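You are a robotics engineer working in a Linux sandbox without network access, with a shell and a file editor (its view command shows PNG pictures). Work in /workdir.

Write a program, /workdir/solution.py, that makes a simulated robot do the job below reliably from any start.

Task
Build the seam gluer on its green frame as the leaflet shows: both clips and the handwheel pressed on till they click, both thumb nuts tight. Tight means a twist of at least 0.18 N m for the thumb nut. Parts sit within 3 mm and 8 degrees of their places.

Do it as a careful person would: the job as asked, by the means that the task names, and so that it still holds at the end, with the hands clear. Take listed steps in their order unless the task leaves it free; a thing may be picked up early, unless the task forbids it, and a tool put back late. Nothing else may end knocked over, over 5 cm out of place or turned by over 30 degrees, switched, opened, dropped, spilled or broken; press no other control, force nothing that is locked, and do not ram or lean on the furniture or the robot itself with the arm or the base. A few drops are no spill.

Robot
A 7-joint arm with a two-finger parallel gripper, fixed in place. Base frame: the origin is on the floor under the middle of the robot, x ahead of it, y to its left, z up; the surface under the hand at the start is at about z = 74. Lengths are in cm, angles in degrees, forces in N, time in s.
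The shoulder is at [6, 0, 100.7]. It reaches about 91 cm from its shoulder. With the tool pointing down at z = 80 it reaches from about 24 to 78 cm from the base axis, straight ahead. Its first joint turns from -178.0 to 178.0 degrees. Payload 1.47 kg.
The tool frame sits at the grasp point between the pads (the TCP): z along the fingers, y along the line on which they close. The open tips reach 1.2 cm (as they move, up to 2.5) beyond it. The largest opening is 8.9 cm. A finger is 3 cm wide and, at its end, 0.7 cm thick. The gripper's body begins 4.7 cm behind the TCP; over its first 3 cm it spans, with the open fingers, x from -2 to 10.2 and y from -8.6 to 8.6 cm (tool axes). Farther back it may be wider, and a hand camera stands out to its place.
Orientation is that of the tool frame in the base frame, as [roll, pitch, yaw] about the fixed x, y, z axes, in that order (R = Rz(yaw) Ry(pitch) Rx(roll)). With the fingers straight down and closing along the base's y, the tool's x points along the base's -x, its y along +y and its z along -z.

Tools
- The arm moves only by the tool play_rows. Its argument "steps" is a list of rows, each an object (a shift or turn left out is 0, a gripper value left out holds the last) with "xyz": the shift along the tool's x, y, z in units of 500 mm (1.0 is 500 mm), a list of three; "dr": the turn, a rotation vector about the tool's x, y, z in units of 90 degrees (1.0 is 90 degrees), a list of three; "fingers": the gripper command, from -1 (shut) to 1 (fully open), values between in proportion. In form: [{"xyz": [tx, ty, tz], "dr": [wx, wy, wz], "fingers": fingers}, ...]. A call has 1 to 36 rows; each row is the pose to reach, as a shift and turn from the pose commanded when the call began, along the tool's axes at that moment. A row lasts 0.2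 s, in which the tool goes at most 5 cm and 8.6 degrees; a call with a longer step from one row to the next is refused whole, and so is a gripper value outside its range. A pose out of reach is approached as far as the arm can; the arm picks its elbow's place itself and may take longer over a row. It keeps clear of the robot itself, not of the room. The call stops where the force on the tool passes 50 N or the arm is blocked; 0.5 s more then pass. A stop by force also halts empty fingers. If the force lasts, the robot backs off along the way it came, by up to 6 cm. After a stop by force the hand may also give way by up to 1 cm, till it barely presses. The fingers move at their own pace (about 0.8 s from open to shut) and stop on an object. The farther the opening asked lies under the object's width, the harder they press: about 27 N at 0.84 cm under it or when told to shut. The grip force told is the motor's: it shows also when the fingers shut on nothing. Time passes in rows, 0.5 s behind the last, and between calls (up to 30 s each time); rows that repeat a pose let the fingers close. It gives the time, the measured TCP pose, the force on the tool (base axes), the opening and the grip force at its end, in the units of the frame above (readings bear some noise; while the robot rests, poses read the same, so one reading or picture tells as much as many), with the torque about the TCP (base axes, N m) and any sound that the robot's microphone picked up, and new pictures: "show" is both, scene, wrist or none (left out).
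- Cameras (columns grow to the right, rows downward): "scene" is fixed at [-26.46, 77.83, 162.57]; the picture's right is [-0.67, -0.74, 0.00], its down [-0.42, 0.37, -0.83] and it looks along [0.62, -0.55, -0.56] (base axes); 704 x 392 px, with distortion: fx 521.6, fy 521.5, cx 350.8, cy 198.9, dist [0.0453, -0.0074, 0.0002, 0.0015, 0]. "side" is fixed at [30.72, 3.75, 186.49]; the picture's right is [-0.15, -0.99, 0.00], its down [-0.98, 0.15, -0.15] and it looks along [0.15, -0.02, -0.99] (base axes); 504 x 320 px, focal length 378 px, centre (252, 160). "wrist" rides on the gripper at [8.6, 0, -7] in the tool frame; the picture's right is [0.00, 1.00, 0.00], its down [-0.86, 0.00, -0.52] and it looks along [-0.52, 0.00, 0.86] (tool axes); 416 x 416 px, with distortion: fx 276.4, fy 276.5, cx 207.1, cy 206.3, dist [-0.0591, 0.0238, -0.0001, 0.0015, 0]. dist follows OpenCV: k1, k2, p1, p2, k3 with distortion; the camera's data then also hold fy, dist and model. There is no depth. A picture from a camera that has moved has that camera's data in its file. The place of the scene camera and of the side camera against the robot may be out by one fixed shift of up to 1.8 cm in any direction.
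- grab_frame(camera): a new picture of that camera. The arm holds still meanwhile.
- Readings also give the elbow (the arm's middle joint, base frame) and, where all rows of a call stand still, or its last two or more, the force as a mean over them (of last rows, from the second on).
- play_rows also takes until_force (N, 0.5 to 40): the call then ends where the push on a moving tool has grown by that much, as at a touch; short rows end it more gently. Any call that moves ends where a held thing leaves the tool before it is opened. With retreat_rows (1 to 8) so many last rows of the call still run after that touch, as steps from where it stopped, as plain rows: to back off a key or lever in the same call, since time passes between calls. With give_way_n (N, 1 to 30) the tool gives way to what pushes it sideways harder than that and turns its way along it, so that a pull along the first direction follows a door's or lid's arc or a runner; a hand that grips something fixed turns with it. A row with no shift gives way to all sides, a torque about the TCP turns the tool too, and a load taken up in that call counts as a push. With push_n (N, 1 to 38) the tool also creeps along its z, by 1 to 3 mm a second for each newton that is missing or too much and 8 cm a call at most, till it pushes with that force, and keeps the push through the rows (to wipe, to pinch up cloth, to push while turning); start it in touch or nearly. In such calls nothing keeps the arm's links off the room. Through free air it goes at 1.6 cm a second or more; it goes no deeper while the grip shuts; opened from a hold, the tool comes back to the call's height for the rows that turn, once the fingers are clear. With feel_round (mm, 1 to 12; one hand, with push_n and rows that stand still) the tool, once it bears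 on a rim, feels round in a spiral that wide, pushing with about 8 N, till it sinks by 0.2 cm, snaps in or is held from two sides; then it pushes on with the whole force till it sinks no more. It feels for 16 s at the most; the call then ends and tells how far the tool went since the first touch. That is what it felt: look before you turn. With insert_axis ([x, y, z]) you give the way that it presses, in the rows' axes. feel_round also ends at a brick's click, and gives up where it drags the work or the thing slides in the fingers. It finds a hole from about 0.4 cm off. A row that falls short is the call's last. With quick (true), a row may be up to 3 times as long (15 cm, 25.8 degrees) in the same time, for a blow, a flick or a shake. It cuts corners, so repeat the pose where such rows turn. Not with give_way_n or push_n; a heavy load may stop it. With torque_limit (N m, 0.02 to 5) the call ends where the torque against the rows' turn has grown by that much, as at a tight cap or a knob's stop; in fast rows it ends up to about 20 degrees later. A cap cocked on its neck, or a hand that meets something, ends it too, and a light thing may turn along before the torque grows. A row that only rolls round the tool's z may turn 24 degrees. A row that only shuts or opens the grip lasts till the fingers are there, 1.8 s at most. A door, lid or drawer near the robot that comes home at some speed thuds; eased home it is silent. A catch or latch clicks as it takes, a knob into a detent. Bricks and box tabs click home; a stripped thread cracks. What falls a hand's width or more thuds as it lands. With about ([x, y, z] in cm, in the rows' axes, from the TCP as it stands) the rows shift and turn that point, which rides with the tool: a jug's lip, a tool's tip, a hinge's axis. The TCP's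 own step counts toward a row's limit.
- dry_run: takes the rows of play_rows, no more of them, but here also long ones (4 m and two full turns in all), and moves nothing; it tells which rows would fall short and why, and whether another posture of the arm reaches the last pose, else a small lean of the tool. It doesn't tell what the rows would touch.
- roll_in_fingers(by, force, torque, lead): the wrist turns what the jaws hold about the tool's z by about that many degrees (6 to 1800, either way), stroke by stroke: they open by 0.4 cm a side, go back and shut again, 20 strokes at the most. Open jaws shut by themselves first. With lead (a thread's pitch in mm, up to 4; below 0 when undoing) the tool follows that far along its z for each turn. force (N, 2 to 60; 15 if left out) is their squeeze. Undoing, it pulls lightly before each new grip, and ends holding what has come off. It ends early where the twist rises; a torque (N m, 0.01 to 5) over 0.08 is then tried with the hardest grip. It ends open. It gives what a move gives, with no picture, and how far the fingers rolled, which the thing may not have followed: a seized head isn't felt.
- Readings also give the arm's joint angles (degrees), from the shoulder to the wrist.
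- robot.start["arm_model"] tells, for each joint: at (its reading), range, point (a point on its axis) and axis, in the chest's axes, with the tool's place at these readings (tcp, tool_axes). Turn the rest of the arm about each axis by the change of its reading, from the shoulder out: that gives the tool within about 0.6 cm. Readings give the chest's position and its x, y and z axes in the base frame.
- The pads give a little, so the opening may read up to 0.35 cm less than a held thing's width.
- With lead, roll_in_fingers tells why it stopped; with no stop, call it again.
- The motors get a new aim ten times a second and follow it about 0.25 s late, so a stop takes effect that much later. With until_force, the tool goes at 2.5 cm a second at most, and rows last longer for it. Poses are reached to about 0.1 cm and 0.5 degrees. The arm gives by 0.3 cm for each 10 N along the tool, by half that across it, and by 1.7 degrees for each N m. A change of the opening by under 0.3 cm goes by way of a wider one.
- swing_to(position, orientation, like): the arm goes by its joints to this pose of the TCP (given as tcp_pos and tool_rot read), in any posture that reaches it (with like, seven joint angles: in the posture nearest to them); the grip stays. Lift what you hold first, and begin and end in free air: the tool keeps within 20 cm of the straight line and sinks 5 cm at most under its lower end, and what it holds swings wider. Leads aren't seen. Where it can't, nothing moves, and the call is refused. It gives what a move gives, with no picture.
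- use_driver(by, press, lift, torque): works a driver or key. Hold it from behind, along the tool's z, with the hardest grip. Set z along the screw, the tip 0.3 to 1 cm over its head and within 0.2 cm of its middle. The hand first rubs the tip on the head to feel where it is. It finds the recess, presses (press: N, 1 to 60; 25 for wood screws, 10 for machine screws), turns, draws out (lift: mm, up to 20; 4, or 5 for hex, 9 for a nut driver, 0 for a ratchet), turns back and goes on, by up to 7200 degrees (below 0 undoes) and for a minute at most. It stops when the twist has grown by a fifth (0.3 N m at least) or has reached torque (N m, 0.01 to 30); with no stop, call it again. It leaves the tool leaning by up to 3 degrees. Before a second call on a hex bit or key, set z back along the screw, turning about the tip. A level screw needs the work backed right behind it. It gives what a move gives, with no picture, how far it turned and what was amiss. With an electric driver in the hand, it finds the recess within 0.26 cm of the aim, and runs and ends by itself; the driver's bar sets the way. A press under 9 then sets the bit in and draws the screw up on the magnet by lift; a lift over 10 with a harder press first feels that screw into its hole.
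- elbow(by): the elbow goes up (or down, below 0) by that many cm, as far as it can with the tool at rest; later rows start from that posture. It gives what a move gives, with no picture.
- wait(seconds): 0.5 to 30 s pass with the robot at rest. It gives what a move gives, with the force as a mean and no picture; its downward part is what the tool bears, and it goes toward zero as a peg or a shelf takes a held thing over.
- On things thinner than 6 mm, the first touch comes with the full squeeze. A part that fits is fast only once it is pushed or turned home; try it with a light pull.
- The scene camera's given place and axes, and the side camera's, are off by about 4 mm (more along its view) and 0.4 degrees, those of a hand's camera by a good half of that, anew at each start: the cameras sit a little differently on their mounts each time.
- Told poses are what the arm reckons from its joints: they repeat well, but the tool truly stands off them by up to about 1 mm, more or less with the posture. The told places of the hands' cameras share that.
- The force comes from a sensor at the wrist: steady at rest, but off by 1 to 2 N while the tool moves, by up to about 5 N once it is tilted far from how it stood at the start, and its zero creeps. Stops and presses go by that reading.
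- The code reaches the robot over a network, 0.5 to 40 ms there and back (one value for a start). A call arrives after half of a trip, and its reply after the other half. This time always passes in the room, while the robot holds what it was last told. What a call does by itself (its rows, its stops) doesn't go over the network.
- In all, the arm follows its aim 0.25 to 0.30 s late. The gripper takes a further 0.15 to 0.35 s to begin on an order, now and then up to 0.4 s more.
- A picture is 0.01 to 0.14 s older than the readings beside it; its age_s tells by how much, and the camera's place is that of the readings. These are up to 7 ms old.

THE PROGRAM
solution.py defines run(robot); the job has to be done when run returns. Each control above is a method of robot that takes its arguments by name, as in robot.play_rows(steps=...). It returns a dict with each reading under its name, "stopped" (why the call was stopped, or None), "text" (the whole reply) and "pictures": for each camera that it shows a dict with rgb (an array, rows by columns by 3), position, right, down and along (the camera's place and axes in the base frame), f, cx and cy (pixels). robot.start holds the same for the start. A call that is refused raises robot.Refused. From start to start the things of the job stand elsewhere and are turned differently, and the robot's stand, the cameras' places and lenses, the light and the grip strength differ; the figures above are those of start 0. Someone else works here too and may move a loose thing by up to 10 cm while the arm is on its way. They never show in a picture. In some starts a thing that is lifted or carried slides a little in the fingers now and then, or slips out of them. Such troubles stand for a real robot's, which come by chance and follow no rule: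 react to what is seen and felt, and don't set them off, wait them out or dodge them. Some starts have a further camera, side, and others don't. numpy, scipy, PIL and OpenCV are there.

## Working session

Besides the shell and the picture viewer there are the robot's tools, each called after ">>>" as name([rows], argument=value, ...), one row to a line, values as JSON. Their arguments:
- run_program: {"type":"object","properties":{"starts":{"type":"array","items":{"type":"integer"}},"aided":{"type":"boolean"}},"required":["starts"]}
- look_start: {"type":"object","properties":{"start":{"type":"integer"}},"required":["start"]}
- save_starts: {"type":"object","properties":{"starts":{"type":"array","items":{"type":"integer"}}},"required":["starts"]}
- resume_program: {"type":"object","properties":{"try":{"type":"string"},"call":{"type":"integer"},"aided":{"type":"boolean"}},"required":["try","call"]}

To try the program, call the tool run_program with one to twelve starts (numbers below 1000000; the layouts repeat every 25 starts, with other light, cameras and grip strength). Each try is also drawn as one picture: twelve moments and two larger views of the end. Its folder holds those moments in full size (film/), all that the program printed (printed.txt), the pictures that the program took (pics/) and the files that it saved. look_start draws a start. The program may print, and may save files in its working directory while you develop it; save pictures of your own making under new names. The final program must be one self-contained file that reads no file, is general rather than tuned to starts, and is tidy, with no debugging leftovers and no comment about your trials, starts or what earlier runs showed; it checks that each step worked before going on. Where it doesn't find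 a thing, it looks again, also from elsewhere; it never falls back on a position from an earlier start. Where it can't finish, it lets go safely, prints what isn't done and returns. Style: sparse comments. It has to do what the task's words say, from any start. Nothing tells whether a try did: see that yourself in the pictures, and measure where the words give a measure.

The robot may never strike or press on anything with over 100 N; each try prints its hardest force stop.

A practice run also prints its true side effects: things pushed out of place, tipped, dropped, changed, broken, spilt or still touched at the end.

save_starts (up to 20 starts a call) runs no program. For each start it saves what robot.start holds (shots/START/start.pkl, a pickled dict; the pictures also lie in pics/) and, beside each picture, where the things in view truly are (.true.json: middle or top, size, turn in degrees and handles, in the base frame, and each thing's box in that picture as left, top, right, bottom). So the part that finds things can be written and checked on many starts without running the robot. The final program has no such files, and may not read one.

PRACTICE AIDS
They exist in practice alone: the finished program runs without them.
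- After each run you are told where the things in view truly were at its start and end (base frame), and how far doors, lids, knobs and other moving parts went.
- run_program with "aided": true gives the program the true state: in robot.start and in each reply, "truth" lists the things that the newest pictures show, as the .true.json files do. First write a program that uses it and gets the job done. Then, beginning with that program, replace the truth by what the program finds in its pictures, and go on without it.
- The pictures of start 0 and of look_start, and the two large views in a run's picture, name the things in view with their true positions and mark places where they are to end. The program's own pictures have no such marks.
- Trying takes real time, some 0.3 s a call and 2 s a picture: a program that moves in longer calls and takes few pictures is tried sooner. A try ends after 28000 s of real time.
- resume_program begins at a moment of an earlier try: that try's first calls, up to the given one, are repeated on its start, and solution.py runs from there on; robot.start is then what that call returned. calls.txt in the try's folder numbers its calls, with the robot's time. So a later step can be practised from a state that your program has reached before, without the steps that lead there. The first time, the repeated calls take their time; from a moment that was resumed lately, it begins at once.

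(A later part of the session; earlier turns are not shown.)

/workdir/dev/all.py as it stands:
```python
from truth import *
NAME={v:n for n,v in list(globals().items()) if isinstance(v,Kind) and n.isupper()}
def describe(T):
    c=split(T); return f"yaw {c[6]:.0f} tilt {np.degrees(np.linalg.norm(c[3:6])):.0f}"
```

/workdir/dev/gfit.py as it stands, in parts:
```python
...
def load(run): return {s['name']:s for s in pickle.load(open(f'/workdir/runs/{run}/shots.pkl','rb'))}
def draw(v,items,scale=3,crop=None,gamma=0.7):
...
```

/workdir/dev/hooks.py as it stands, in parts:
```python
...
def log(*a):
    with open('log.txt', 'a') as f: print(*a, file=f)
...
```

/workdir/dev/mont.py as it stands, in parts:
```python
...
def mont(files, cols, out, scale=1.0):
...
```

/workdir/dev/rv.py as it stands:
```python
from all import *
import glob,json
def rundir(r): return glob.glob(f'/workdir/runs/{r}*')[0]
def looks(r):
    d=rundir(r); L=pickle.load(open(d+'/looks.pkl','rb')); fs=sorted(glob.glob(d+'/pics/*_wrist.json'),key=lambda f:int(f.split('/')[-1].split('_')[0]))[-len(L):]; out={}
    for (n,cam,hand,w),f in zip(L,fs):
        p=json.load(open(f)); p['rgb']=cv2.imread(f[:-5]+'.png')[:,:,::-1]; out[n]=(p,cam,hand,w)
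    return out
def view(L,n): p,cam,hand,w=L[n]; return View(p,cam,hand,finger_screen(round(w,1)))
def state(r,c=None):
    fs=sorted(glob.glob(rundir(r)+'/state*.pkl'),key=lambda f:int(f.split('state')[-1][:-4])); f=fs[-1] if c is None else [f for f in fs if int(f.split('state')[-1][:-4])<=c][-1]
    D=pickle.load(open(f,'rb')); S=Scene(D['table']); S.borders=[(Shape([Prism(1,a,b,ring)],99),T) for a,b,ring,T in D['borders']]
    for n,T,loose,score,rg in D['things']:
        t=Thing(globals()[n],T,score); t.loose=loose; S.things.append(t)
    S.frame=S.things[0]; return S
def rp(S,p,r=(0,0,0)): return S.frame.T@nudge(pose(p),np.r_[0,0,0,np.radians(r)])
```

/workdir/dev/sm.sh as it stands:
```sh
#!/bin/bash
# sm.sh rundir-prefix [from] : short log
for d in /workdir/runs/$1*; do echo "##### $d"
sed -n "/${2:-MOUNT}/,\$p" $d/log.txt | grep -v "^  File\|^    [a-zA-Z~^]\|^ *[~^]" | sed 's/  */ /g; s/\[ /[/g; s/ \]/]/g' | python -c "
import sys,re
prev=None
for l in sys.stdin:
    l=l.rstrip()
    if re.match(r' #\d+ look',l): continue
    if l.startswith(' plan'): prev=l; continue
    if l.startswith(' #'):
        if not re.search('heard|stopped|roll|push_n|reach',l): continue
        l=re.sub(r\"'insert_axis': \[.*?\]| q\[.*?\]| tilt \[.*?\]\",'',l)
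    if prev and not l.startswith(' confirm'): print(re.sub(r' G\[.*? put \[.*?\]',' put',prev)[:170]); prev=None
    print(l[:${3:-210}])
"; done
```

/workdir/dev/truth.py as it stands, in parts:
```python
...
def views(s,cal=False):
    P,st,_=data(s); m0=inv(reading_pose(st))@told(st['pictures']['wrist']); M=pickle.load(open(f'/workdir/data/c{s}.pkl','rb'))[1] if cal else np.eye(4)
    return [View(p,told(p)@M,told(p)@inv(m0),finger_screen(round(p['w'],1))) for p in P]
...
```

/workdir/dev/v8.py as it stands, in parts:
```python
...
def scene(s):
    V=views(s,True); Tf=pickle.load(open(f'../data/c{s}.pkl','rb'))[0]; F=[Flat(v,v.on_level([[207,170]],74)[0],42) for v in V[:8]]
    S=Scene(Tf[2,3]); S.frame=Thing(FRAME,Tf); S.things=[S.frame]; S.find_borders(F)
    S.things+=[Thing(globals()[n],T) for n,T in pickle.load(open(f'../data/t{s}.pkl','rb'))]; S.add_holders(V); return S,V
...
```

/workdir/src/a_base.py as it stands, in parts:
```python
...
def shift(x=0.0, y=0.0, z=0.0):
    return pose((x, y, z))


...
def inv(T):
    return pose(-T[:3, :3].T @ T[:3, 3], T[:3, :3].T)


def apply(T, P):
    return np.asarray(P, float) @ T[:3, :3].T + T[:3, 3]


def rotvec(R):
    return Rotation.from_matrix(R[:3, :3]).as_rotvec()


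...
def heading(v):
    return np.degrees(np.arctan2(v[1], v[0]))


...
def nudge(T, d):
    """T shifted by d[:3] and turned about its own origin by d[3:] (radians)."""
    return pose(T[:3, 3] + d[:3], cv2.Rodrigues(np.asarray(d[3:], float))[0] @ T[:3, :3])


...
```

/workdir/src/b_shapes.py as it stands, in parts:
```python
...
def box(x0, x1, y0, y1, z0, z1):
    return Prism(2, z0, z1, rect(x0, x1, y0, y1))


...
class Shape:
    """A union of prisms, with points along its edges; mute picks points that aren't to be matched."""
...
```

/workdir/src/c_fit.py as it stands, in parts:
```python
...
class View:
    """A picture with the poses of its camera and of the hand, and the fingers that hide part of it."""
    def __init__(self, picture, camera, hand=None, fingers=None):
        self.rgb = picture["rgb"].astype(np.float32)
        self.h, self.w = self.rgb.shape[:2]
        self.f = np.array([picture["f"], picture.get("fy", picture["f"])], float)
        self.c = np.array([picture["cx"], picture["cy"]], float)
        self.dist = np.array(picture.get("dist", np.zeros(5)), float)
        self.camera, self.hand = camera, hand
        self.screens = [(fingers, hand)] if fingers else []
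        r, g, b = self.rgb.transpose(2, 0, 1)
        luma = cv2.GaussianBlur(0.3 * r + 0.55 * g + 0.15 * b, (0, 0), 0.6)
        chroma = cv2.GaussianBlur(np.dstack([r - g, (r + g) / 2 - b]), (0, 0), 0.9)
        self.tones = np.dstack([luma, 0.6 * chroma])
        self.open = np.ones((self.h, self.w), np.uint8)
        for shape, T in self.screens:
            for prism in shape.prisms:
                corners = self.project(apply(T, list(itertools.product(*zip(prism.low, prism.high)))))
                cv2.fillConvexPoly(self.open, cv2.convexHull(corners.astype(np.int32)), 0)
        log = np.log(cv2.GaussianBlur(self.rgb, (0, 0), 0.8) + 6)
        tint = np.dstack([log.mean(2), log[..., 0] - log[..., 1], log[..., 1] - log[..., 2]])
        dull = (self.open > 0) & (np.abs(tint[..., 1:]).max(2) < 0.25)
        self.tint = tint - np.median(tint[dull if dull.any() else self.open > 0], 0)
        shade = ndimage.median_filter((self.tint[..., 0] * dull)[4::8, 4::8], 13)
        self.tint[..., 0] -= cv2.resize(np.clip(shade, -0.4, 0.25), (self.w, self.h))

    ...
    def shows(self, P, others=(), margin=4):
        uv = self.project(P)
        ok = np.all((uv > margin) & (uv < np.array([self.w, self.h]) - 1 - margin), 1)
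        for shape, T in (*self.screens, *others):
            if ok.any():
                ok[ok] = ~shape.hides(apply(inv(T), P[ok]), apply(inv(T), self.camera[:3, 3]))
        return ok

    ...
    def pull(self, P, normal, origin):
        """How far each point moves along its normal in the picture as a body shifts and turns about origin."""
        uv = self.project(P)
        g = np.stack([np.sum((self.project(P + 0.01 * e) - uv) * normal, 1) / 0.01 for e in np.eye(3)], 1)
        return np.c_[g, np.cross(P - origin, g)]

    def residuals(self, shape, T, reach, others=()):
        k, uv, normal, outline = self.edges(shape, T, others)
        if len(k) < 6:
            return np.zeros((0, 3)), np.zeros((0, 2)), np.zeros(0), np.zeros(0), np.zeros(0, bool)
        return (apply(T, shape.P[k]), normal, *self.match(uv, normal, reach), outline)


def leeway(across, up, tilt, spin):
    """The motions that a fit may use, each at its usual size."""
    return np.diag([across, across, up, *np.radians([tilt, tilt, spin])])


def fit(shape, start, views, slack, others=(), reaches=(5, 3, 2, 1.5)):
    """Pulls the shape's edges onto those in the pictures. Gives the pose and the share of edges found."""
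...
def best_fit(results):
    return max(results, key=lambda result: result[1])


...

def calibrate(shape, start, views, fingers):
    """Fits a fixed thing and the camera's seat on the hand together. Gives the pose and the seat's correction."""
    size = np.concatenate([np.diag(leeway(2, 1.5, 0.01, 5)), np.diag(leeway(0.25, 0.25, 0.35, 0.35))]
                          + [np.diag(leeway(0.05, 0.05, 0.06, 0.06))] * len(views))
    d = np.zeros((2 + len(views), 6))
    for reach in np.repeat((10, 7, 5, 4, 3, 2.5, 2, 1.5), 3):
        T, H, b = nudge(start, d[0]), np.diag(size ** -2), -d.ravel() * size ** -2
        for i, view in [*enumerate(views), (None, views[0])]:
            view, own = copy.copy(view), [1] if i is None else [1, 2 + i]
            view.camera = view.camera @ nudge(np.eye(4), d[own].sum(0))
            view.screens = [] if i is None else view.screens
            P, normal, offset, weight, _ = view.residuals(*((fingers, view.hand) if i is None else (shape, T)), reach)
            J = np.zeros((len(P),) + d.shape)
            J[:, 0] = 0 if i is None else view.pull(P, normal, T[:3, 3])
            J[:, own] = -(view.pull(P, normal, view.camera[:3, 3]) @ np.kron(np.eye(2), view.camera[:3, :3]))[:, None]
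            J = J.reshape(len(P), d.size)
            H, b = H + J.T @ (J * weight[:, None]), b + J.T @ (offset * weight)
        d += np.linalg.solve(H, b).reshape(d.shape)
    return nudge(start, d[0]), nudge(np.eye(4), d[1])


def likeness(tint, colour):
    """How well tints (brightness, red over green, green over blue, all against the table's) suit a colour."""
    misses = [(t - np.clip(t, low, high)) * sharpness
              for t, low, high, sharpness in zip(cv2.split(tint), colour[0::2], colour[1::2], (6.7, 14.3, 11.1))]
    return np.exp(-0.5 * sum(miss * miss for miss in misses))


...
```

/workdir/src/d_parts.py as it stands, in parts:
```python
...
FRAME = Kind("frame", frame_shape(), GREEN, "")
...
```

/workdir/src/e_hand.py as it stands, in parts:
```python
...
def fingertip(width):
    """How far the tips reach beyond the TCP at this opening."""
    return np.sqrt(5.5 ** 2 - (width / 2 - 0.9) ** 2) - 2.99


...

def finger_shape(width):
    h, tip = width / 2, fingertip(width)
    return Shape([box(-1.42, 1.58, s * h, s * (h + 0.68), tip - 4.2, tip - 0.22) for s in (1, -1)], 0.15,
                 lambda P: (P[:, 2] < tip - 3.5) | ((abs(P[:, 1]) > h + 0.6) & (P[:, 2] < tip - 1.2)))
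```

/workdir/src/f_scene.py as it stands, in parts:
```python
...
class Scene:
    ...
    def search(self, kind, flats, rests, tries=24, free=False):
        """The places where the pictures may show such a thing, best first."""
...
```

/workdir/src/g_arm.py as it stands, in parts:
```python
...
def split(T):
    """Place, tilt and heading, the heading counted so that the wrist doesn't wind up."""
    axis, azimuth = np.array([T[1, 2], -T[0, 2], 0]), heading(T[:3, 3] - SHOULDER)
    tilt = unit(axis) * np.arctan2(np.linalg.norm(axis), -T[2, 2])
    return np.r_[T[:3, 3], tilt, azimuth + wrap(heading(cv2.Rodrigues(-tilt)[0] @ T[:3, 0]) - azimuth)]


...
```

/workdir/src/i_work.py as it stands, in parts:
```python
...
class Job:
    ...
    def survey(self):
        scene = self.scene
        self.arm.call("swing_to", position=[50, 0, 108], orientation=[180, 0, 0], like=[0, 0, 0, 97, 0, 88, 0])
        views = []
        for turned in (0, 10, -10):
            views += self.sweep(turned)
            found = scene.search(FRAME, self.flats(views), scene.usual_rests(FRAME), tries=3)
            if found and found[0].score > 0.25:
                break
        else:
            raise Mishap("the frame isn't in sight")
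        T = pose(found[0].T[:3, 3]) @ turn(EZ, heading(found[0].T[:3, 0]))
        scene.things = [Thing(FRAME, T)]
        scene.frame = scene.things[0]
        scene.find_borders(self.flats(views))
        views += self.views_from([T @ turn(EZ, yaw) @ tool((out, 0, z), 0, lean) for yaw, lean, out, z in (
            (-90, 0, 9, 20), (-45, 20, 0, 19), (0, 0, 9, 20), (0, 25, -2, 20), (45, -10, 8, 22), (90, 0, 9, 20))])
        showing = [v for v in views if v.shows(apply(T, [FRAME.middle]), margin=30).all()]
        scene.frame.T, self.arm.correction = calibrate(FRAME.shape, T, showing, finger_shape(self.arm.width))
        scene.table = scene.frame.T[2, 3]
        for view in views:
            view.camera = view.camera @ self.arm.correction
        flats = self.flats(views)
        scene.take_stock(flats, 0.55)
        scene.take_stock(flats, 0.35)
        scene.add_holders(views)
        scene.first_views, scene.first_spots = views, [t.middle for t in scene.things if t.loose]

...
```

```bash
cd /workdir; bash dev/sm.sh 022_start2 "MOUNT CLIP" 150 | grep -v "confirm\|aim ->" | head -70; tail -5 runs/022_start2/log.txt | cut -c1-200
```

```text
##### /workdir/runs/022_start2
== MOUNT CLIP (0, -7.42, 11.83) after call 208 real 658 robot 503
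 plan CLIP at [43.58 -9.11 74.65] cost 1.0 pick [-13.43 -7.42 2.44] yaw -146.0 tilt [0. -0.] w4.80 put yaw -89.9 tilt [0. -0.] drop 0.0 direct
 held 0.73 slid [-0.03 0.03 0.] 0.1 | firm [-0.07 0.06 0.] | loose 0.75 [-0.12 0.06 0.07] 0.8
 #221 t436 play 9 {'until_force': 25} -> [-0.06 -7.41 14.22] yaw -89.5 F[-5.3 1. 11.] w4.79 heard: snap
== MOUNT CLIP (0, 7.42, 11.83) after call 225 real 695 robot 539
 plan CLIP at [73.07 -0.85 74.65] cost 0.5 pick [16.08 0.79 2.96] yaw -74.9 tilt [0. 0.] w1.80 put yaw 0.1 tilt [0. -0.] drop 0.0 direct
 held 0.65 slid [-0.09 -0.02 0.] 0.3 | firm [-0.18 -0.04 0.] | loose 0.66 [-0.2 -0.04 0.03] 0.3 T-E [-0.04 -0.01 0.09]
 #237 t460 play 9 {'until_force': 25} -> [0.16 7.35 14.71] yaw 0.3 F[-5.1 -0.6 11.] w1.82 heard: snap
== MOUNT WHEEL (0, -9.9, 5.8) after call 241 real 726 robot 569
 plan WHEEL at [71.09 -36.15 76.49] cost 6.0 pick [13.24 -35.96 4.64] yaw 89.7 tilt [5.6 -20.1] w4.20 put yaw 90.1 tilt [6. 0.] drop 0.0 direct
 held 0.51 slid [-0.07 -0.03 -0.01] 0.2 | firm [-0.14 -0.05 -0.01] | loose 0.52 [-0.15 -0.05 0.] 0.2
 #253 t494 play 9 {'until_force': 25} -> [-0.02 -11.29 8.25] yaw 89.5 F[0.4 -6.2 -0.5] w4.03 heard: snap
== MOUNT PLATE (6.2, 0, 7.0) after call 257 real 777 robot 611
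 plan PLATE at [63.54 39.02 75.75] cost 1.7 pick [6.6 40.68 4.11] yaw 89.7 tilt [0. 0.] w3.80 put yaw 90.1 tilt [0. -0.] drop 0.0 direct
 held 0.81 slid [-0. -0.02 -0.] 0.4 | firm [-0. -0.05 -0.01] | loose 0.83 [0. -0.05 -0.03] 0.2 T-E [-0.02 -0.07 0.12]
 inspect ok 0.90 free 0.89 [-0.11 0.1 0.03] 0.1 T-E [0. 0.06 0.05]
== MOUNT FEED (-5.52, 0, 7.4) after call 273 real 810 robot 642
 plan FEED at [51.53 39.34 75.65] cost 8.2 pick [-5.41 41.01 3.67] yaw 95.6 tilt [-0. -0.] w5.80 put yaw 90.1 tilt [0. -0.] drop 2.3 direct
 held 0.75 slid [-0.01 0.03 -0.] 0.4 | firm [-0.01 0.06 -0.01] | loose 0.75 [-0.02 0.06 -0.] 0.2 T-E [-0.01 -0.09 0.06]
 inspect ok 0.83 free 0.82 [0.02 0.02 -0.05] 1.2 T-E [0.02 -0.03 0.05]
== MOUNT GUIDE (-5.52, -4.4, 8.0) after call 288 real 846 robot 672
 plan GUIDE at [70.74 26.13 74.55] cost 0.9 pick [13.78 27.78 3.01] yaw 5.8 tilt [0. -0.] w1.60 put yaw 0.1 tilt [0. -0.] drop 0.0 direct
 held 0.69 slid [-0.03 0.01 0.] 0.3 | firm [-0.06 0.03 0.] | loose 0.71 [-0.13 0.03 0.08] 0.8 T-E [0.05 -0.03 0.07]
 inspect ok 0.80 free 0.80 [-0.01 -0.03 -0.16] 0.9 T-E [0.12 -0.03 0.05]
== MOUNT GUIDE (-5.52, 4.4, 8.0) after call 303 real 875 robot 699
 plan GUIDE at [75.23 35.8 74.55] cost 3.7 pick [18.09 37.13 3.41] yaw 58.1 tilt [18.7 -11.6] w1.60 put yaw 0.1 tilt [0. -22.] drop 0.0 direct
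 held 0.55 slid [-0.01 -0.01 -0.01] 0.3 | firm [-0.03 -0.01 -0.01] | loose 0.56 [-0.08 -0.01 0.04] 0.5 T-E [0.02 -0.06 0.07]
 inspect ok 0.79 free 0.79 [0. -0. -0.11] 3.7 T-E [0.03 -0.03 0.05]
== MOUNT NUT (-6.92, -4.4, 10.05) after call 318 real 904 robot 726
 plan NUT at [67.69 1.54 74.66] cost 0.0 pick [10.7 3.19 2.64] yaw 0.0 tilt [0. 0.] w2.57 put yaw 0.1 tilt [0. -0.] drop 0.0 direct
 held 0.71 slid [-0.06 -0.01 -0.] 0.0 | firm [-0.13 -0.02 -0.] | loose 0.71 [-0.14 -0.02 0.01] 0.6 T-E [0.12 0.03 0.07]
 #335 t685 roll 0 {'by': 720, 'lead': 1.0, 'torque': 0.25} -> [-7.02 -4.44 12.11] yaw -7.9 F[0.6 0. 0.1] w3.83 fingers rolled: 720.0 | strokes: 6
 #337 t738 roll 0 {'by': 720, 'lead': 1.0, 'torque': 0.25} -> [-6.98 -4.46 12.05] yaw -8.6 F[0.5 -0.2 0.1] w3.83 fingers rolled: 720.0 | strokes: 6
 #339 t792 roll 0 {'by': 720, 'lead': 1.0, 'torque': 0.25} -> [-6.96 -4.46 12.08] yaw -8.8 F[0.5 0.4 0.1] w3.96 fingers rolled: 720.0 | strokes: 6
 #341 t806 roll 0 {'by': 720, 'lead': 1.0, 'torque': 0.25} -> [-6.9 -4.47 12.35] yaw -39.9 F[0.6 0.3 0.] w3.83 fingers rolled: 21.0 | strokes: 2 | sto
 inspect ok 0.71 free 0.75 [-0.06 -0.04 0.03] 5.0 T-E [0.02 -0.03 0.04]
 OFF NUT [0.02 -0.03 -0.81]
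== MOUNT NUT (-6.92, 4.4, 10.05) after call 343 real 1136 robot 956
 plan NUT at [74.33 -17.75 74.66] cost 0.4 pick [17.26 -16.2 2.78] yaw 60.0 tilt [5.2 -3.] w2.57 put yaw 60.1 tilt [5.2 -3.] drop 0.0 direct
 held 0.69 slid [-0.2 0.02 -0.02] 0.0 | firm [-0.2 0.02 -0.02] | loose 0.68 [-0.22 0.02 -0.] 0.1
 #360 t893 roll 0 {'by': 720, 'lead': 1.0, 'torque': 0.25} -> [-6.89 4.35 12.15] yaw 3.3 F[0.5 0. 0.4] w3.80 fingers rolled: 720.0 | strokes: 6
 #362 t945 roll 0 {'by': 720, 'lead': 1.0, 'torque': 0.25} -> [-6.91 4.36 12.15] yaw 3.2 F[0.6 0.4 0.1] w3.83 fingers rolled: 720.0 | strokes: 6
 #364 t999 roll 0 {'by': 720, 'lead': 1.0, 'torque': 0.25} -> [-6.95 4.34 12.17] yaw 3.6 F[0.5 0.4 0.2] w3.83 fingers rolled: 720.0 | strokes: 6
 #366 t1012 roll 0 {'by': 720, 'lead': 1.0, 'torque': 0.25} -> [-6.94 4.38 12.31] yaw -19.4 F[0.5 0.6 0.3] w3.83 fingers rolled: 11.0 | strokes: 2 | s
 inspect ok 0.74 free 0.76 [-0.03 0.01 0.05] 3.8
 OFF NUT [0.02 -0.03 -0.81]
END real 1388s robot 1200 cpu 125
   #368 look
  inspect ok 0.74 free 0.76 [-0.03  0.01  0.05] 3.8 
  OFF NUT [ 0.02 -0.03 -0.81]
   #369 t1015 play 3  -> [-6.96  4.31 27.45] yaw -19.4 tilt [ 0.1 -0.3] F[0.6 0.4 0.1] w3.83 q[ 2  0 70 22] 
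END real 1388s robot 1200 cpu 125
```

```bash
cd /workdir/dev; export OMP_NUM_THREADS=1; cat truth.py | head -40; cat > c1.py <<'E'
from rv import *
import sys
r=sys.argv[1]; L=looks(r); S=state(r,60); ns=sorted(L)[:16]; V=[view(L,n) for n in ns]; T=S.frame.T
D=pickle.load(open(sorted(glob.glob(rundir(r)+'/state*.pkl'),key=lambda f:int(f.split('state')[-1][:-4]))[0],'rb')); C=D['correction']
print(T[:3,3],C[:3,3],np.degrees(rotvec(C)))
sh=[v for v in V if v.shows(apply(T,[FRAME.middle]),margin=30).all()]; print(len(sh))
ims=[]
for v in V: v.camera=v.camera@C
v=V[0]; s=v.screens; v.screens=[]; im=draw(v,[(finger_shape(8.87),v.hand)],3); v.screens=s
cv2.imwrite('../out/m.png',np.vstack([im[:520],draw(sh[-1],[(FRAME.shape,T)],3)[250:950]]))
E
python c1.py 022_start1
```

```text
from gfit import *
import time
for f in ('d_parts','e_hand','f_scene','g_arm','h_plan','i_work'): exec(compile(open(f'/workdir/src/{f}.py').read(),f,'exec'))
def data(s): return pickle.load(open(f'/workdir/data/s{s}.pkl','rb'))
def toolpose(p): return pose(p['tcp'],Rotation.from_euler('xyz',p['rot'],degrees=True).as_matrix())
def views(s,cal=False):
    P,st,_=data(s); m0=inv(reading_pose(st))@told(st['pictures']['wrist']); M=pickle.load(open(f'/workdir/data/c{s}.pkl','rb'))[1] if cal else np.eye(4)
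    return [View(p,told(p)@M,told(p)@inv(m0),finger_screen(round(p['w'],1))) for p in P]
def truepose(k,o):
    yaw=o['yaw']+(90 if k not in (STEEL,RUBBER,ROD,NUT) else 0)
    return pose(o['centre'])@turn(EZ,yaw)@pose(-k.middle)
def truths(s):
    t=data(s)[2]; t=t['things'] if isinstance(t,dict) else t
    return [(k,truepose(k,o),o) for o in t for k in PARTS if k.name==o['name']]
[56.92  -1.89  73.819] [-0.052  0.119 -0.059] [-0.152 -0.176  0.214]
8
```

View /workdir/out/m.png

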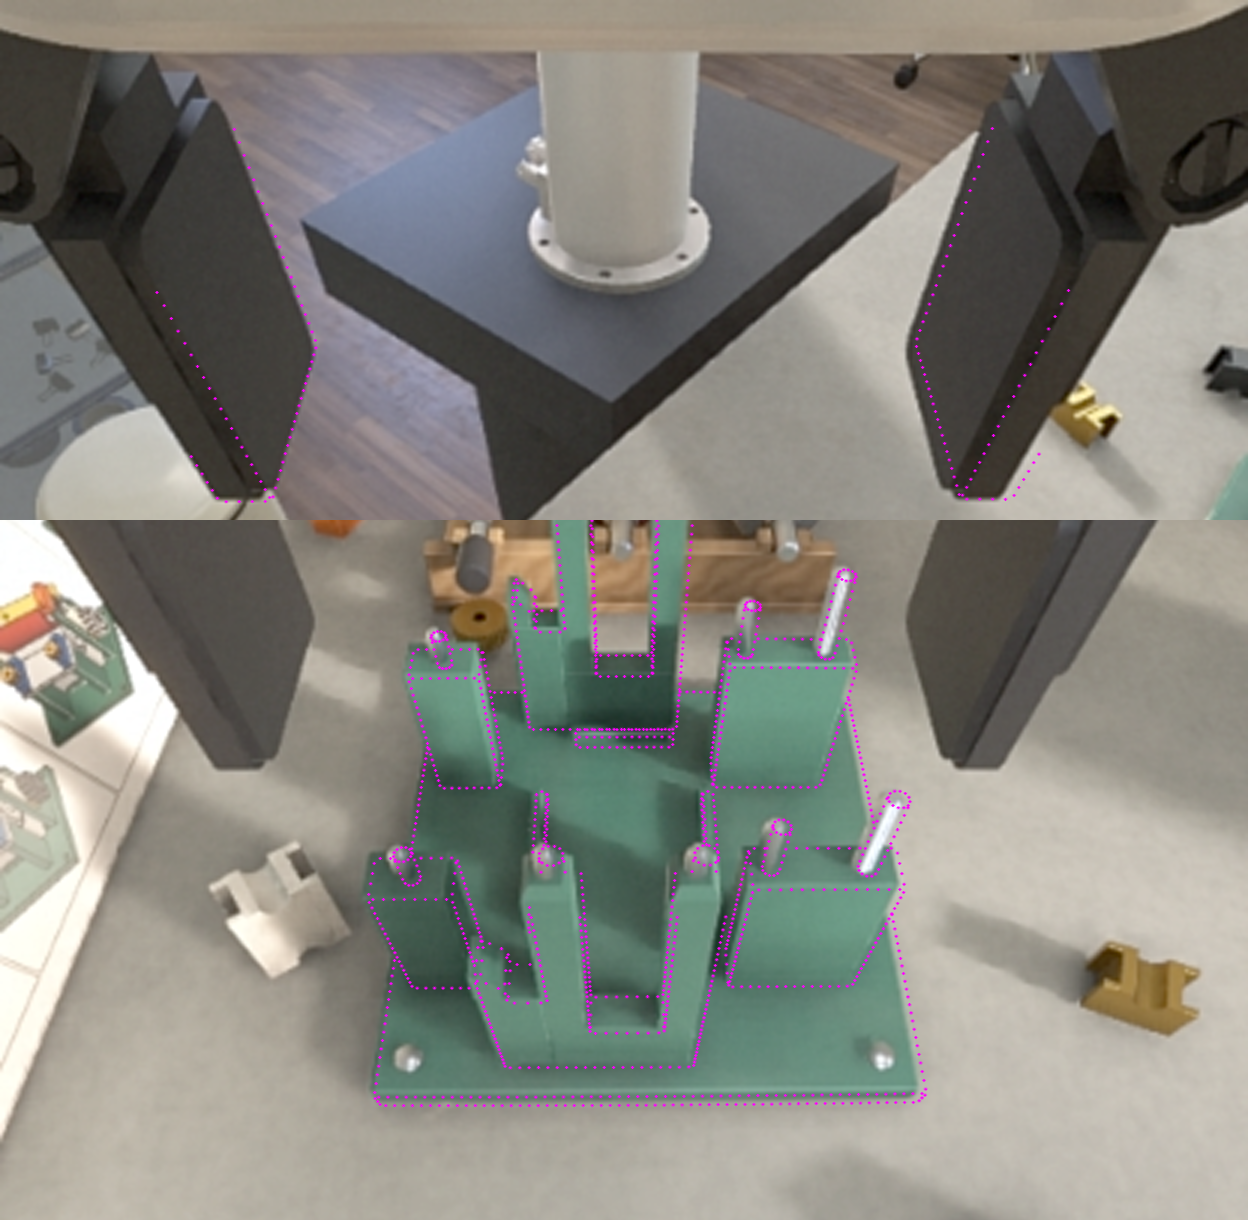

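```bash
cd /workdir/dev; export OMP_NUM_THREADS=1; cat > c2.py <<'E'
from rv import *
import sys
def meanview(V):
    v=V[0]; p=dict(rgb=np.mean([u.rgb for u in V],0),f=v.f[0],fy=v.f[1],cx=v.c[0],cy=v.c[1],dist=v.dist)
    return View(p,inv(v.hand)@v.camera)
ims=[]
for r in ('022_start1','022_start0','017_start4','015_start3'):
    L=looks(r); ns=sorted(L)[:16]; V=[view(L,n) for n in ns]; m=meanview(V); sh=finger_shape(L[ns[0]][3])
    res=[fit(sh,shift(*d),[m],leeway(0.3,0.3,0.01,0.01),(),(5,3,2,1.5,1.5)) for d in itertools.product((-0.25,0,0.25),repeat=3)]
    res.sort(key=lambda x:-x[1]); print(r,L[ns[0]][3],[(tuple(T[:3,3].round(2).tolist()),round(float(s),2)) for T,s in res[::5]])
    im=draw(m,[(sh,res[0][0])],4); ims.append(np.hstack([im[100:720,100:480],im[100:720,1150:1530]]))
cv2.imwrite('../out/m.png',np.vstack([np.hstack(ims[:2]),np.hstack(ims[2:])]))
E
python c2.py
```

```text
022_start1 8.87 [((-0.05, 0.21, 0.33), 0.74), ((-0.06, 0.21, 0.33), 0.72), ((-0.04, 0.21, -0.02), 0.42), ((-0.43, 0.04, 0.04), 0.33), ((-0.22, -0.13, -0.27), 0.2), ((0.17, -0.37, 0.01), 0.11)]
022_start0 8.88 [((-0.14, -0.14, 0.13), 0.72), ((-0.14, -0.14, 0.13), 0.72), ((-0.13, -0.14, -0.05), 0.44), ((0.06, -0.03, -0.06), 0.39), ((0.18, -0.13, 0.15), 0.33), ((0.05, 0.45, -0.14), 0.12)]
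017_start4 8.89 [((-0.19, -0.19, 0.44), 0.7), ((0.0, -0.29, 0.24), 0.41), ((0.01, -0.08, 0.21), 0.39), ((0.44, 0.09, -0.08), 0.37), ((0.44, 0.09, 0.33), 0.22), ((-0.26, 0.21, -0.3), 0.15)]
015_start3 8.87 [((0.15, 0.09, -0.53), 0.7), ((-0.22, 0.27, -0.23), 0.39), ((-0.32, -0.13, -0.11), 0.36), ((0.16, 0.08, 0.08), 0.33), ((0.15, -0.14, -0.12), 0.24), ((-0.26, -0.1, 0.29), 0.21)]
```

View /workdir/out/m.png

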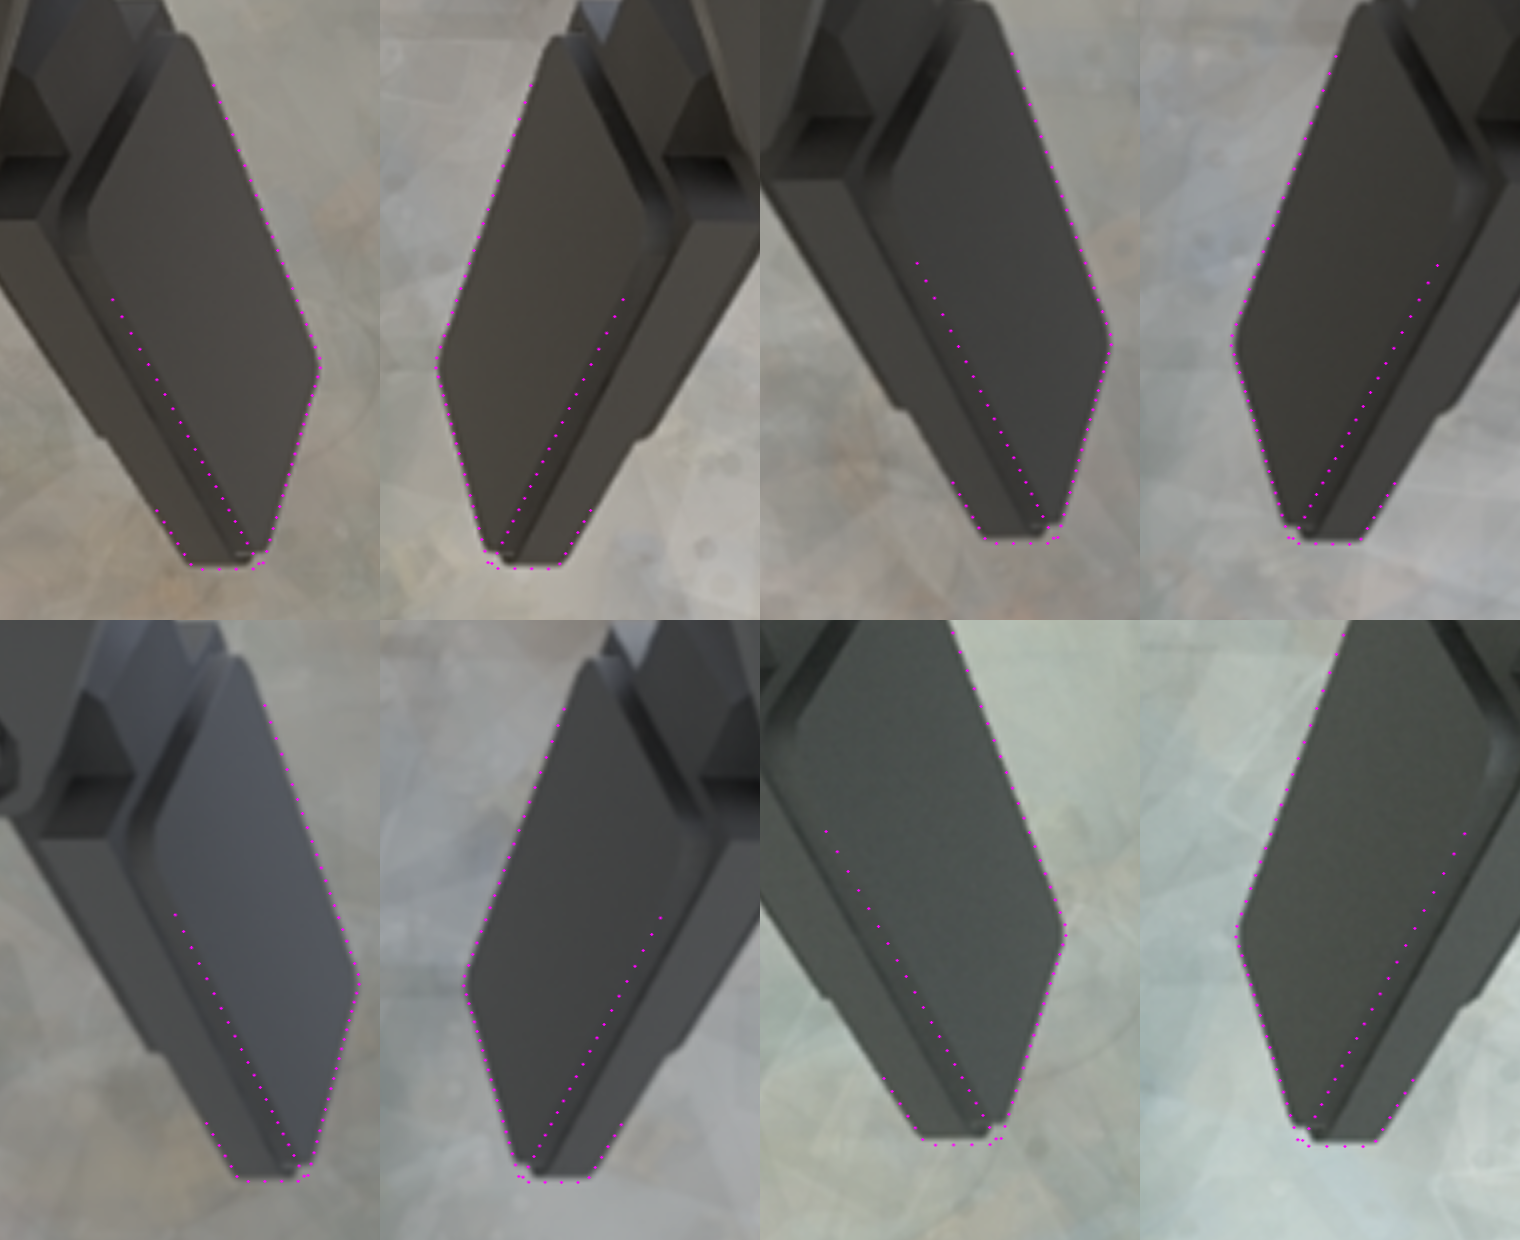

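```bash
cd /workdir/dev; export OMP_NUM_THREADS=1; cp -r ../src ../src_022; python - <<'E'
import re
f='/workdir/src/c_fit.py'; s=open(f).read()
a=s.index('def calibrate'); b=s.index('def likeness')
s=s[:a]+'''def find_fingers(fingers, views):
    """The mean of the pictures, in which only the fingers stay sharp, and the camera's shift that they call for."""
    mean = View({**views[0].picture, "rgb": np.mean([v.rgb for v in views], 0)}, inv(views[0].hand) @ views[0].camera)
    starts = [shift(*d) for d in itertools.product(np.linspace(-0.7, 0.7, 11), repeat=3)]
    starts.sort(key=lambda T: -mean.residuals(fingers, T, 2.5)[3].sum())
    T = best_fit(fit(fingers, T, [mean], leeway(0.3, 0.3, 0.01, 0.01)) for T in starts[:30])[0]
    return mean, -T[:3, 3] @ mean.camera[:3, :3]


def calibrate(shape, start, views, fingers, mean, seat):
    """Fits a fixed thing and the camera's seat on the hand together. Gives the pose and the seat's correction."""
    size = np.concatenate([np.diag(leeway(2, 1.5, 0.01, 5)), np.diag(leeway(0.25, 0.25, 0.35, 0.35))]
                          + [np.diag(leeway(0.05, 0.05, 0.06, 0.06))] * len(views))
    d = np.zeros((2 + len(views), 6))
    d[1, :3] = seat
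    for reach in np.repeat((10, 7, 5, 4, 3, 2.5, 2, 1.5), 3):
        T, H, b = nudge(start, d[0]), np.diag(size ** -2), -d.ravel() * size ** -2
        for i, view in [*enumerate(views), (None, mean)]:
            view, own = copy.copy(view), [1] if i is None else [1, 2 + i]
            view.camera = view.camera @ nudge(np.eye(4), d[own].sum(0))
            P, normal, offset, weight, _ = view.residuals(*((fingers, np.eye(4), 2) if i is None else (shape, T, reach)))
            J = np.zeros((len(P),) + d.shape)
            J[:, 0] = 0 if i is None else view.pull(P, normal, T[:3, 3])
            J[:, own] = -(view.pull(P, normal, view.camera[:3, 3]) @ np.kron(np.eye(2), view.camera[:3, :3]))[:, None]
            J, weight = J.reshape(len(P), d.size), weight * (FW if i is None else 1)
            H, b = H + J.T @ (J * weight[:, None]), b + J.T @ (offset * weight)
        d += np.linalg.solve(H, b).reshape(d.shape)
    return nudge(start, d[0]), nudge(np.eye(4), d[1])


'''+s[b:]
s=s.replace('''        self.rgb = picture["rgb"].astype(np.float32)
''','''        self.picture, self.rgb = picture, picture["rgb"].astype(np.float32)
''')
open(f,'w').write(s)
f='/workdir/src/e_hand.py'; s=open(f).read()
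a=s.index('def finger_shape')
s=s[:a]+'''def finger_shape(width):
    """The fingers, with only those edges that stand out against the table."""
    h, tip = width / 2, fingertip(width)
    return Shape([box(-1.42, 1.58, s * h, s * (h + 0.68), tip - 4.2, tip - 0.22) for s in (1, -1)], 0.15,
                 lambda P: (P[:, 2] < tip - 3.5) | ((abs(P[:, 1]) > h + 0.6) & (P[:, 2] < tip - 1.2))
                 | ((P[:, 0] > 1.3) & (abs(P[:, 1]) < h + 0.6)))
'''
open(f,'w').write(s)
E
head -12 gfit.py; cat > c3.py <<'E'
from rv import *
import sys, all as A, truth, gfit
def sets():
    for r in ('022_start1','022_start0','022_start2','022_start6','017_start4','015_start3','017_start10'):
        L=looks(r); ns=sorted(L)[:16]; yield r,[view(L,n) for n in ns],state(r,60).frame.T,L[ns[0]][3]
    for s in (5,7,8,9,11):
        yield s,views(s),pickle.load(open(f'../data/c{s}.pkl','rb'))[0],8.88
for r,V,T,w in sets():
    sh=[v for v in V if v.shows(apply(T,[FRAME.middle]),margin=30).all()]; F=finger_shape(w); t0=time.time(); m,seat=find_fingers(F,V); out=f'{r} {len(sh)} seat {seat.round(2)} {time.time()-t0:.0f}s'
    for fw in (1,6):
        calibrate.__globals__['FW']=fw
        U,C=calibrate(FRAME.shape,shift(0.2,-0.15,0.1)@T,sh,F,m,seat); out+=f' | {U[:3,3].round(2)} {heading(U[:3,0]):.2f} {C[:3,3].round(2)}'
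    print(out,flush=True)
E
python c3.py
```

```text
import sys; sys.path.insert(0,'/workdir/dev')
for f in ('a_base','b_shapes','c_fit'): exec(open(f'/workdir/src/{f}.py').read())
import pickle
from mont import mont
np.set_printoptions(precision=3,suppress=True,linewidth=170)
def told(p):
    R=np.array([p['right'],p['down'],p['along']],float).T; U,_,V=np.linalg.svd(R)
    return pose(p['position'],U@V)
def load(run): return {s['name']:s for s in pickle.load(open(f'/workdir/runs/{run}/shots.pkl','rb'))}
def draw(v,items,scale=3,crop=None,gamma=0.7):
    im=cv2.resize((255*(v.rgb[:,:,::-1]/255)**gamma).astype(np.uint8),None,fx=scale,fy=scale,interpolation=cv2.INTER_CUBIC)
    U=[]
022_start1 8 seat [-0.21  0.16 -0.31] 1s | [56.97 -1.82 74.04] 0.03 [-0.19  0.12 -0.3 ] | [56.96 -1.82 74.04] 0.03 [-0.19  0.13 -0.29]
022_start0 9 seat [ 0.13 -0.03 -0.19] 1s | [56.98 -6.68 73.94] -0.03 [ 0.05 -0.07 -0.19] | [56.97 -6.68 73.94] 0.01 [ 0.05 -0.06 -0.18]
022_start2 8 seat [-0.07  0.03 -0.06] 1s | [56.98 -1.66 73.96] 0.08 [-0.06  0.   -0.05] | [56.97 -1.66 73.95] 0.06 [-0.06  0.01 -0.05]
022_start6 9 seat [0.01 0.34 0.03] 1s | [56.95 -6.72 73.94] -0.14 [0.03 0.3  0.05] | [56.95 -6.72 73.94] -0.02 [0.01 0.3  0.05]
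017_start4 9 seat [ 0.19  0.09 -0.48] 1s | [56.99  3.15 73.92] -0.03 [ 0.25  0.07 -0.47] | [56.99  3.15 73.92] -0.06 [ 0.25  0.08 -0.47]
015_start3 8 seat [-0.09 -0.12  0.54] 1s | [56.98 -1.71 73.98] -0.02 [-0.11 -0.13  0.53] | [56.97 -1.71 73.98] 0.02 [-0.12 -0.12  0.53]
017_start10 9 seat [0.14 0.1  0.25] 1s | [56.96  3.27 74.01] -0.01 [0.15 0.1  0.25] | [56.96  3.27 74.01] -0.05 [0.15 0.1  0.25]
5 9 seat [ 0.    0.26 -0.05] 1s | [57.   -6.74 73.98] -0.08 [-0.01  0.25 -0.05] | [57.   -6.74 73.98] -0.07 [-0.01  0.24 -0.04]
7 7 seat [ 0.18  0.34 -0.02] 1s | [62.07 -6.7  74.12] 0.08 [ 0.11  0.29 -0.01] | [62.06 -6.7  74.12] 0.15 [ 0.1   0.29 -0.01]
8 9 seat [-0.06  0.03  0.36] 1s | [56.98 -6.71 73.97] -0.05 [-0.09  0.04  0.35] | [56.98 -6.71 73.97] -0.07 [-0.09  0.04  0.35]
9 9 seat [ 0.04 -0.02 -0.02] 1s | [57.05  3.3  74.06] -0.01 [-0.08 -0.05 -0.01] | [57.04  3.3  74.06] -0.01 [-0.08 -0.05 -0.01]
11 9 seat [0.13 0.04 0.19] 1s | [56.99 -6.75 73.95] -0.12 [0.13 0.04 0.19] | [56.98 -6.75 73.95] -0.05 [0.12 0.04 0.19]
```

```bash
cd /workdir/dev; export OMP_NUM_THREADS=1; sed -i 's/weight \* (FW if i is None else 1)/weight * (3 if i is None else 1)/' ../src/c_fit.py; sed -i 's/box(-1.42, 1.58, s \* h/box(-1.39, 1.61, s * h/' ../src/e_hand.py
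python - <<'E'
f='/workdir/src/i_work.py'; s=open(f).read()
s=s.replace('''        scene.frame.T, self.arm.correction = calibrate(FRAME.shape, T, showing, finger_shape(self.arm.width))
''','''        fingers = finger_shape(self.arm.width)
        scene.frame.T, self.arm.correction = calibrate(FRAME.shape, T, showing, fingers, *find_fingers(fingers, views))
''')
open(f,'w').write(s)
E
sed -n '/MOUNT CLIP/,$p' ../runs/022_start1/log.txt | grep -n "look$\|held" | head -24 | cut -c1-60 | tr '\n' ' '; cat > c4.py <<'E'
from rv import *
L=looks('022_start1'); ns=[n for n in sorted(L) if 275<n<305][:6]+[n for n in sorted(L) if 395<n<420][:2]; print(ns)
ims=[cv2.resize(L[n][0]['rgb'][60:260,108:308,::-1],None,fx=2,fy=2,interpolation=cv2.INTER_CUBIC) for n in ns]
mont(ims,4,'../out/m.png')
E
python c4.py
```

```text
4:   #269 look 13:   #276 look 14:  held 0.74 slid [-0.08  0.06  0.  ] 0.3 | firm [-0.15  0 24:   #285 look 25:  held 0.32 slid [ 0.42 -0.06 -0.24] 32.5 | firm [ 0.28 - 27:   #287 look 28:  held 0.50 slid [ 0.45  0.13 -0.47] 5.4 | firm [-0.  0.  30:   #289 look 31:  held 0.70 slid [-0.  0. -0.] 0.1 | firm [-0.    0.01 -0 41:   #298 look 42:  held 0.61 slid [-0.02 -0.03 -0.01] 0.0 | firm [-0.03 -0 60:   #313 look 66:   #316 look 68:   #318 look 70:   #320 look 73:   #322 look 75:   #324 look 77:   #326 look 79:   #328 look 83:   #330 look 92:   #337 look 93:  held 0.73 slid [-0.02  0.09  0.  ] 0.3 | firm [-0.03  0 103:   #346 look 104:  held 0.35 slid [ 0.48 -0.03  0.  ] 0.0 | firm [ 0.48 - [276, 285, 287, 289, 298, 396, 398]
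```

View /workdir/out/m.png

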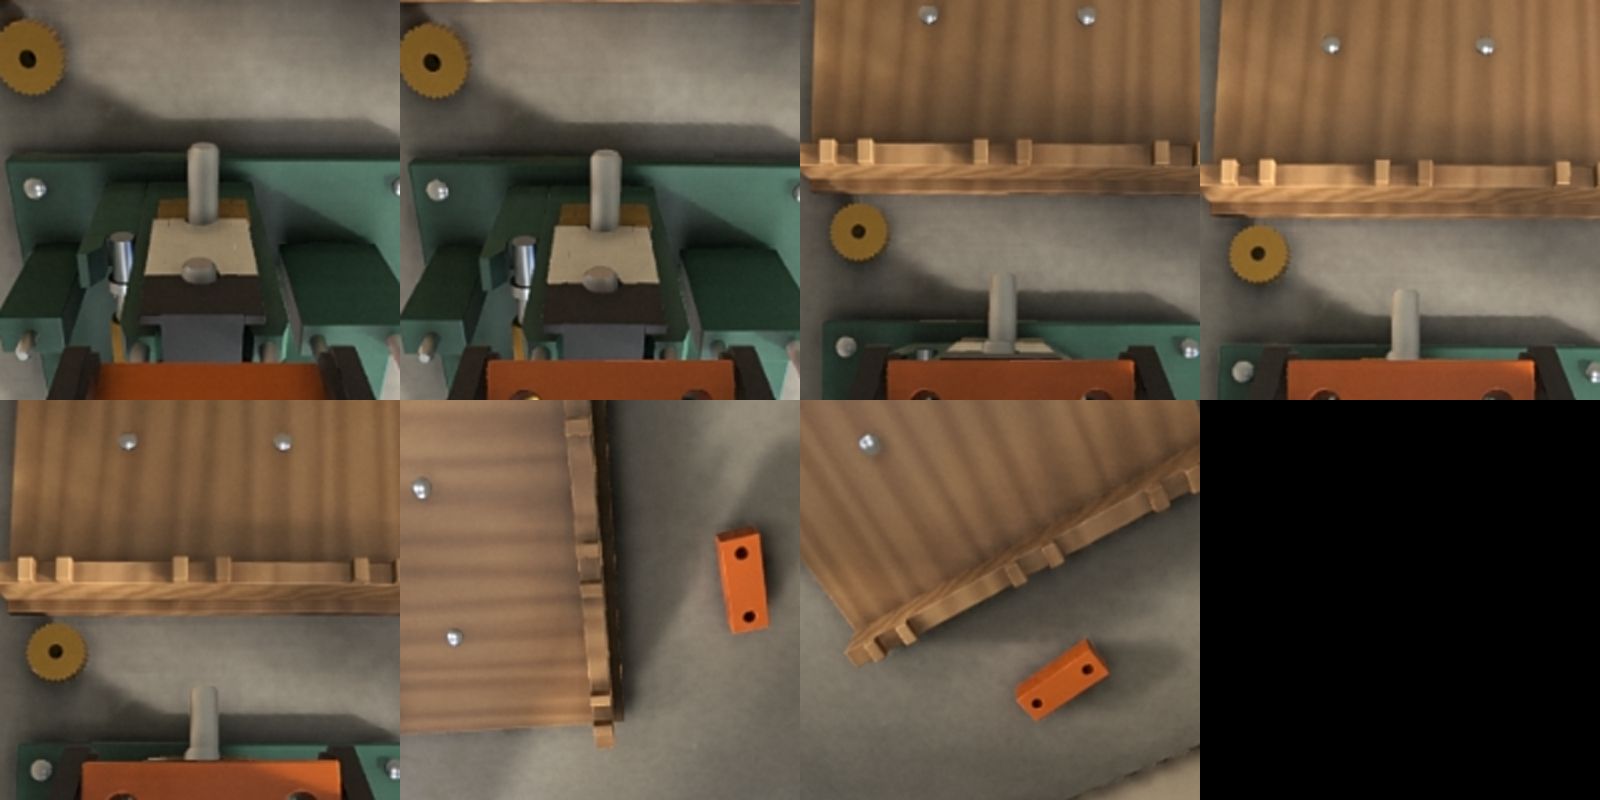

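```bash
cd /workdir; for r in runs/*/; do [ -f $r/log.txt ] || continue; python - $r <<'E'
import sys,re
L=open(sys.argv[1]+'/log.txt').read().split('\n'); k=None; n=0; out=[]
for l in L:
    if l.startswith('== MOUNT'): k=l.split()[2]; n+=1
    if l.startswith('   #') and 'left the tool' in l: out.append(k+' '+re.search(r'#\d+ t\d+',l)[0]+re.search(r'-> (\[.*?\])',l)[1])
    if 'MISHAP' in l and ('slipped' in l or 'slid too' in l): out.append(k+' '+l[8:50])
print(sys.argv[1],n,out)
E
done; tail -30 runs/022_start0/log.txt | cut -c1-170 | grep -v look | tail -5
```

```text
runs/010_start2/ 1 []
runs/011_start2/ 7 ['TALL #132 t242[ 2.36 14.11 21.16]']
runs/012_start2/ 1 []
runs/013_start2/ 13 ['CLIP #193 t341[-0.85 -7.35 19.34]', 'GUIDE #326 t678[-4.81  5.73 19.75]']
runs/015_start1/ 1 ['PAN #41 t91[ 7.73 20.77 21.61]']
runs/015_start3/ 19 []
runs/016_start0/ 0 []
runs/016_start10/ 0 []
runs/016_start4/ 0 []
runs/016_start6/ 0 []
runs/016_start7/ 0 []
runs/016_start8/ 0 []
runs/017_start0/ 3 []
runs/017_start10/ 19 ['PLATE  the yellow delivery plate has slid too fa', 'PLATE #351 t705[-23.37 -26.38   3.76]']
runs/017_start4/ 19 []
runs/017_start6/ 13 []
runs/018_start6/ 2 []
runs/019_start10/ 3 []
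runs/020_start10/ 1 []
runs/021_start10/ 2 ['WHEEL  the handwheel has slid too far']
runs/022_start0/ 10 ['LOW #56 t122[ 0.08 -7.49 18.11]']
runs/022_start1/ 12 ['CLIP #563 t1644[-21.48 -22.81  12.47]']
runs/022_start2/ 19 ['LOW #55 t118[-13.93  18.97  10.86]']
runs/022_start6/ 10 ['BLOCK #194 t384[ 0.05  7.34 17.39]']
   #382 t1046 play 5  -> [ 5.44 27.2   9.68] yaw -0.2 tilt [-0.1 -0.1] F[-0.5 -0.3  0.6] w2.60 q[-18  12  54  13] 
  MISHAP the black pressure block couldn't be seated
   #383 t1049 play 9  -> [ 5.42 27.15 19.53] yaw -0.2 tilt [-0.1 -0.1] F[-0.7 -0.1  0.9] w2.60 q[-18   9  67  15] 
   #384 t1050 play 2  -> [ 5.42 27.21 27.53] yaw -0.2 tilt [-0.1 -0.1] F[-0.6  0.   0.5] w2.60 q[-18   8  80  16] 
END real 1558s robot 1031 cpu 434
```

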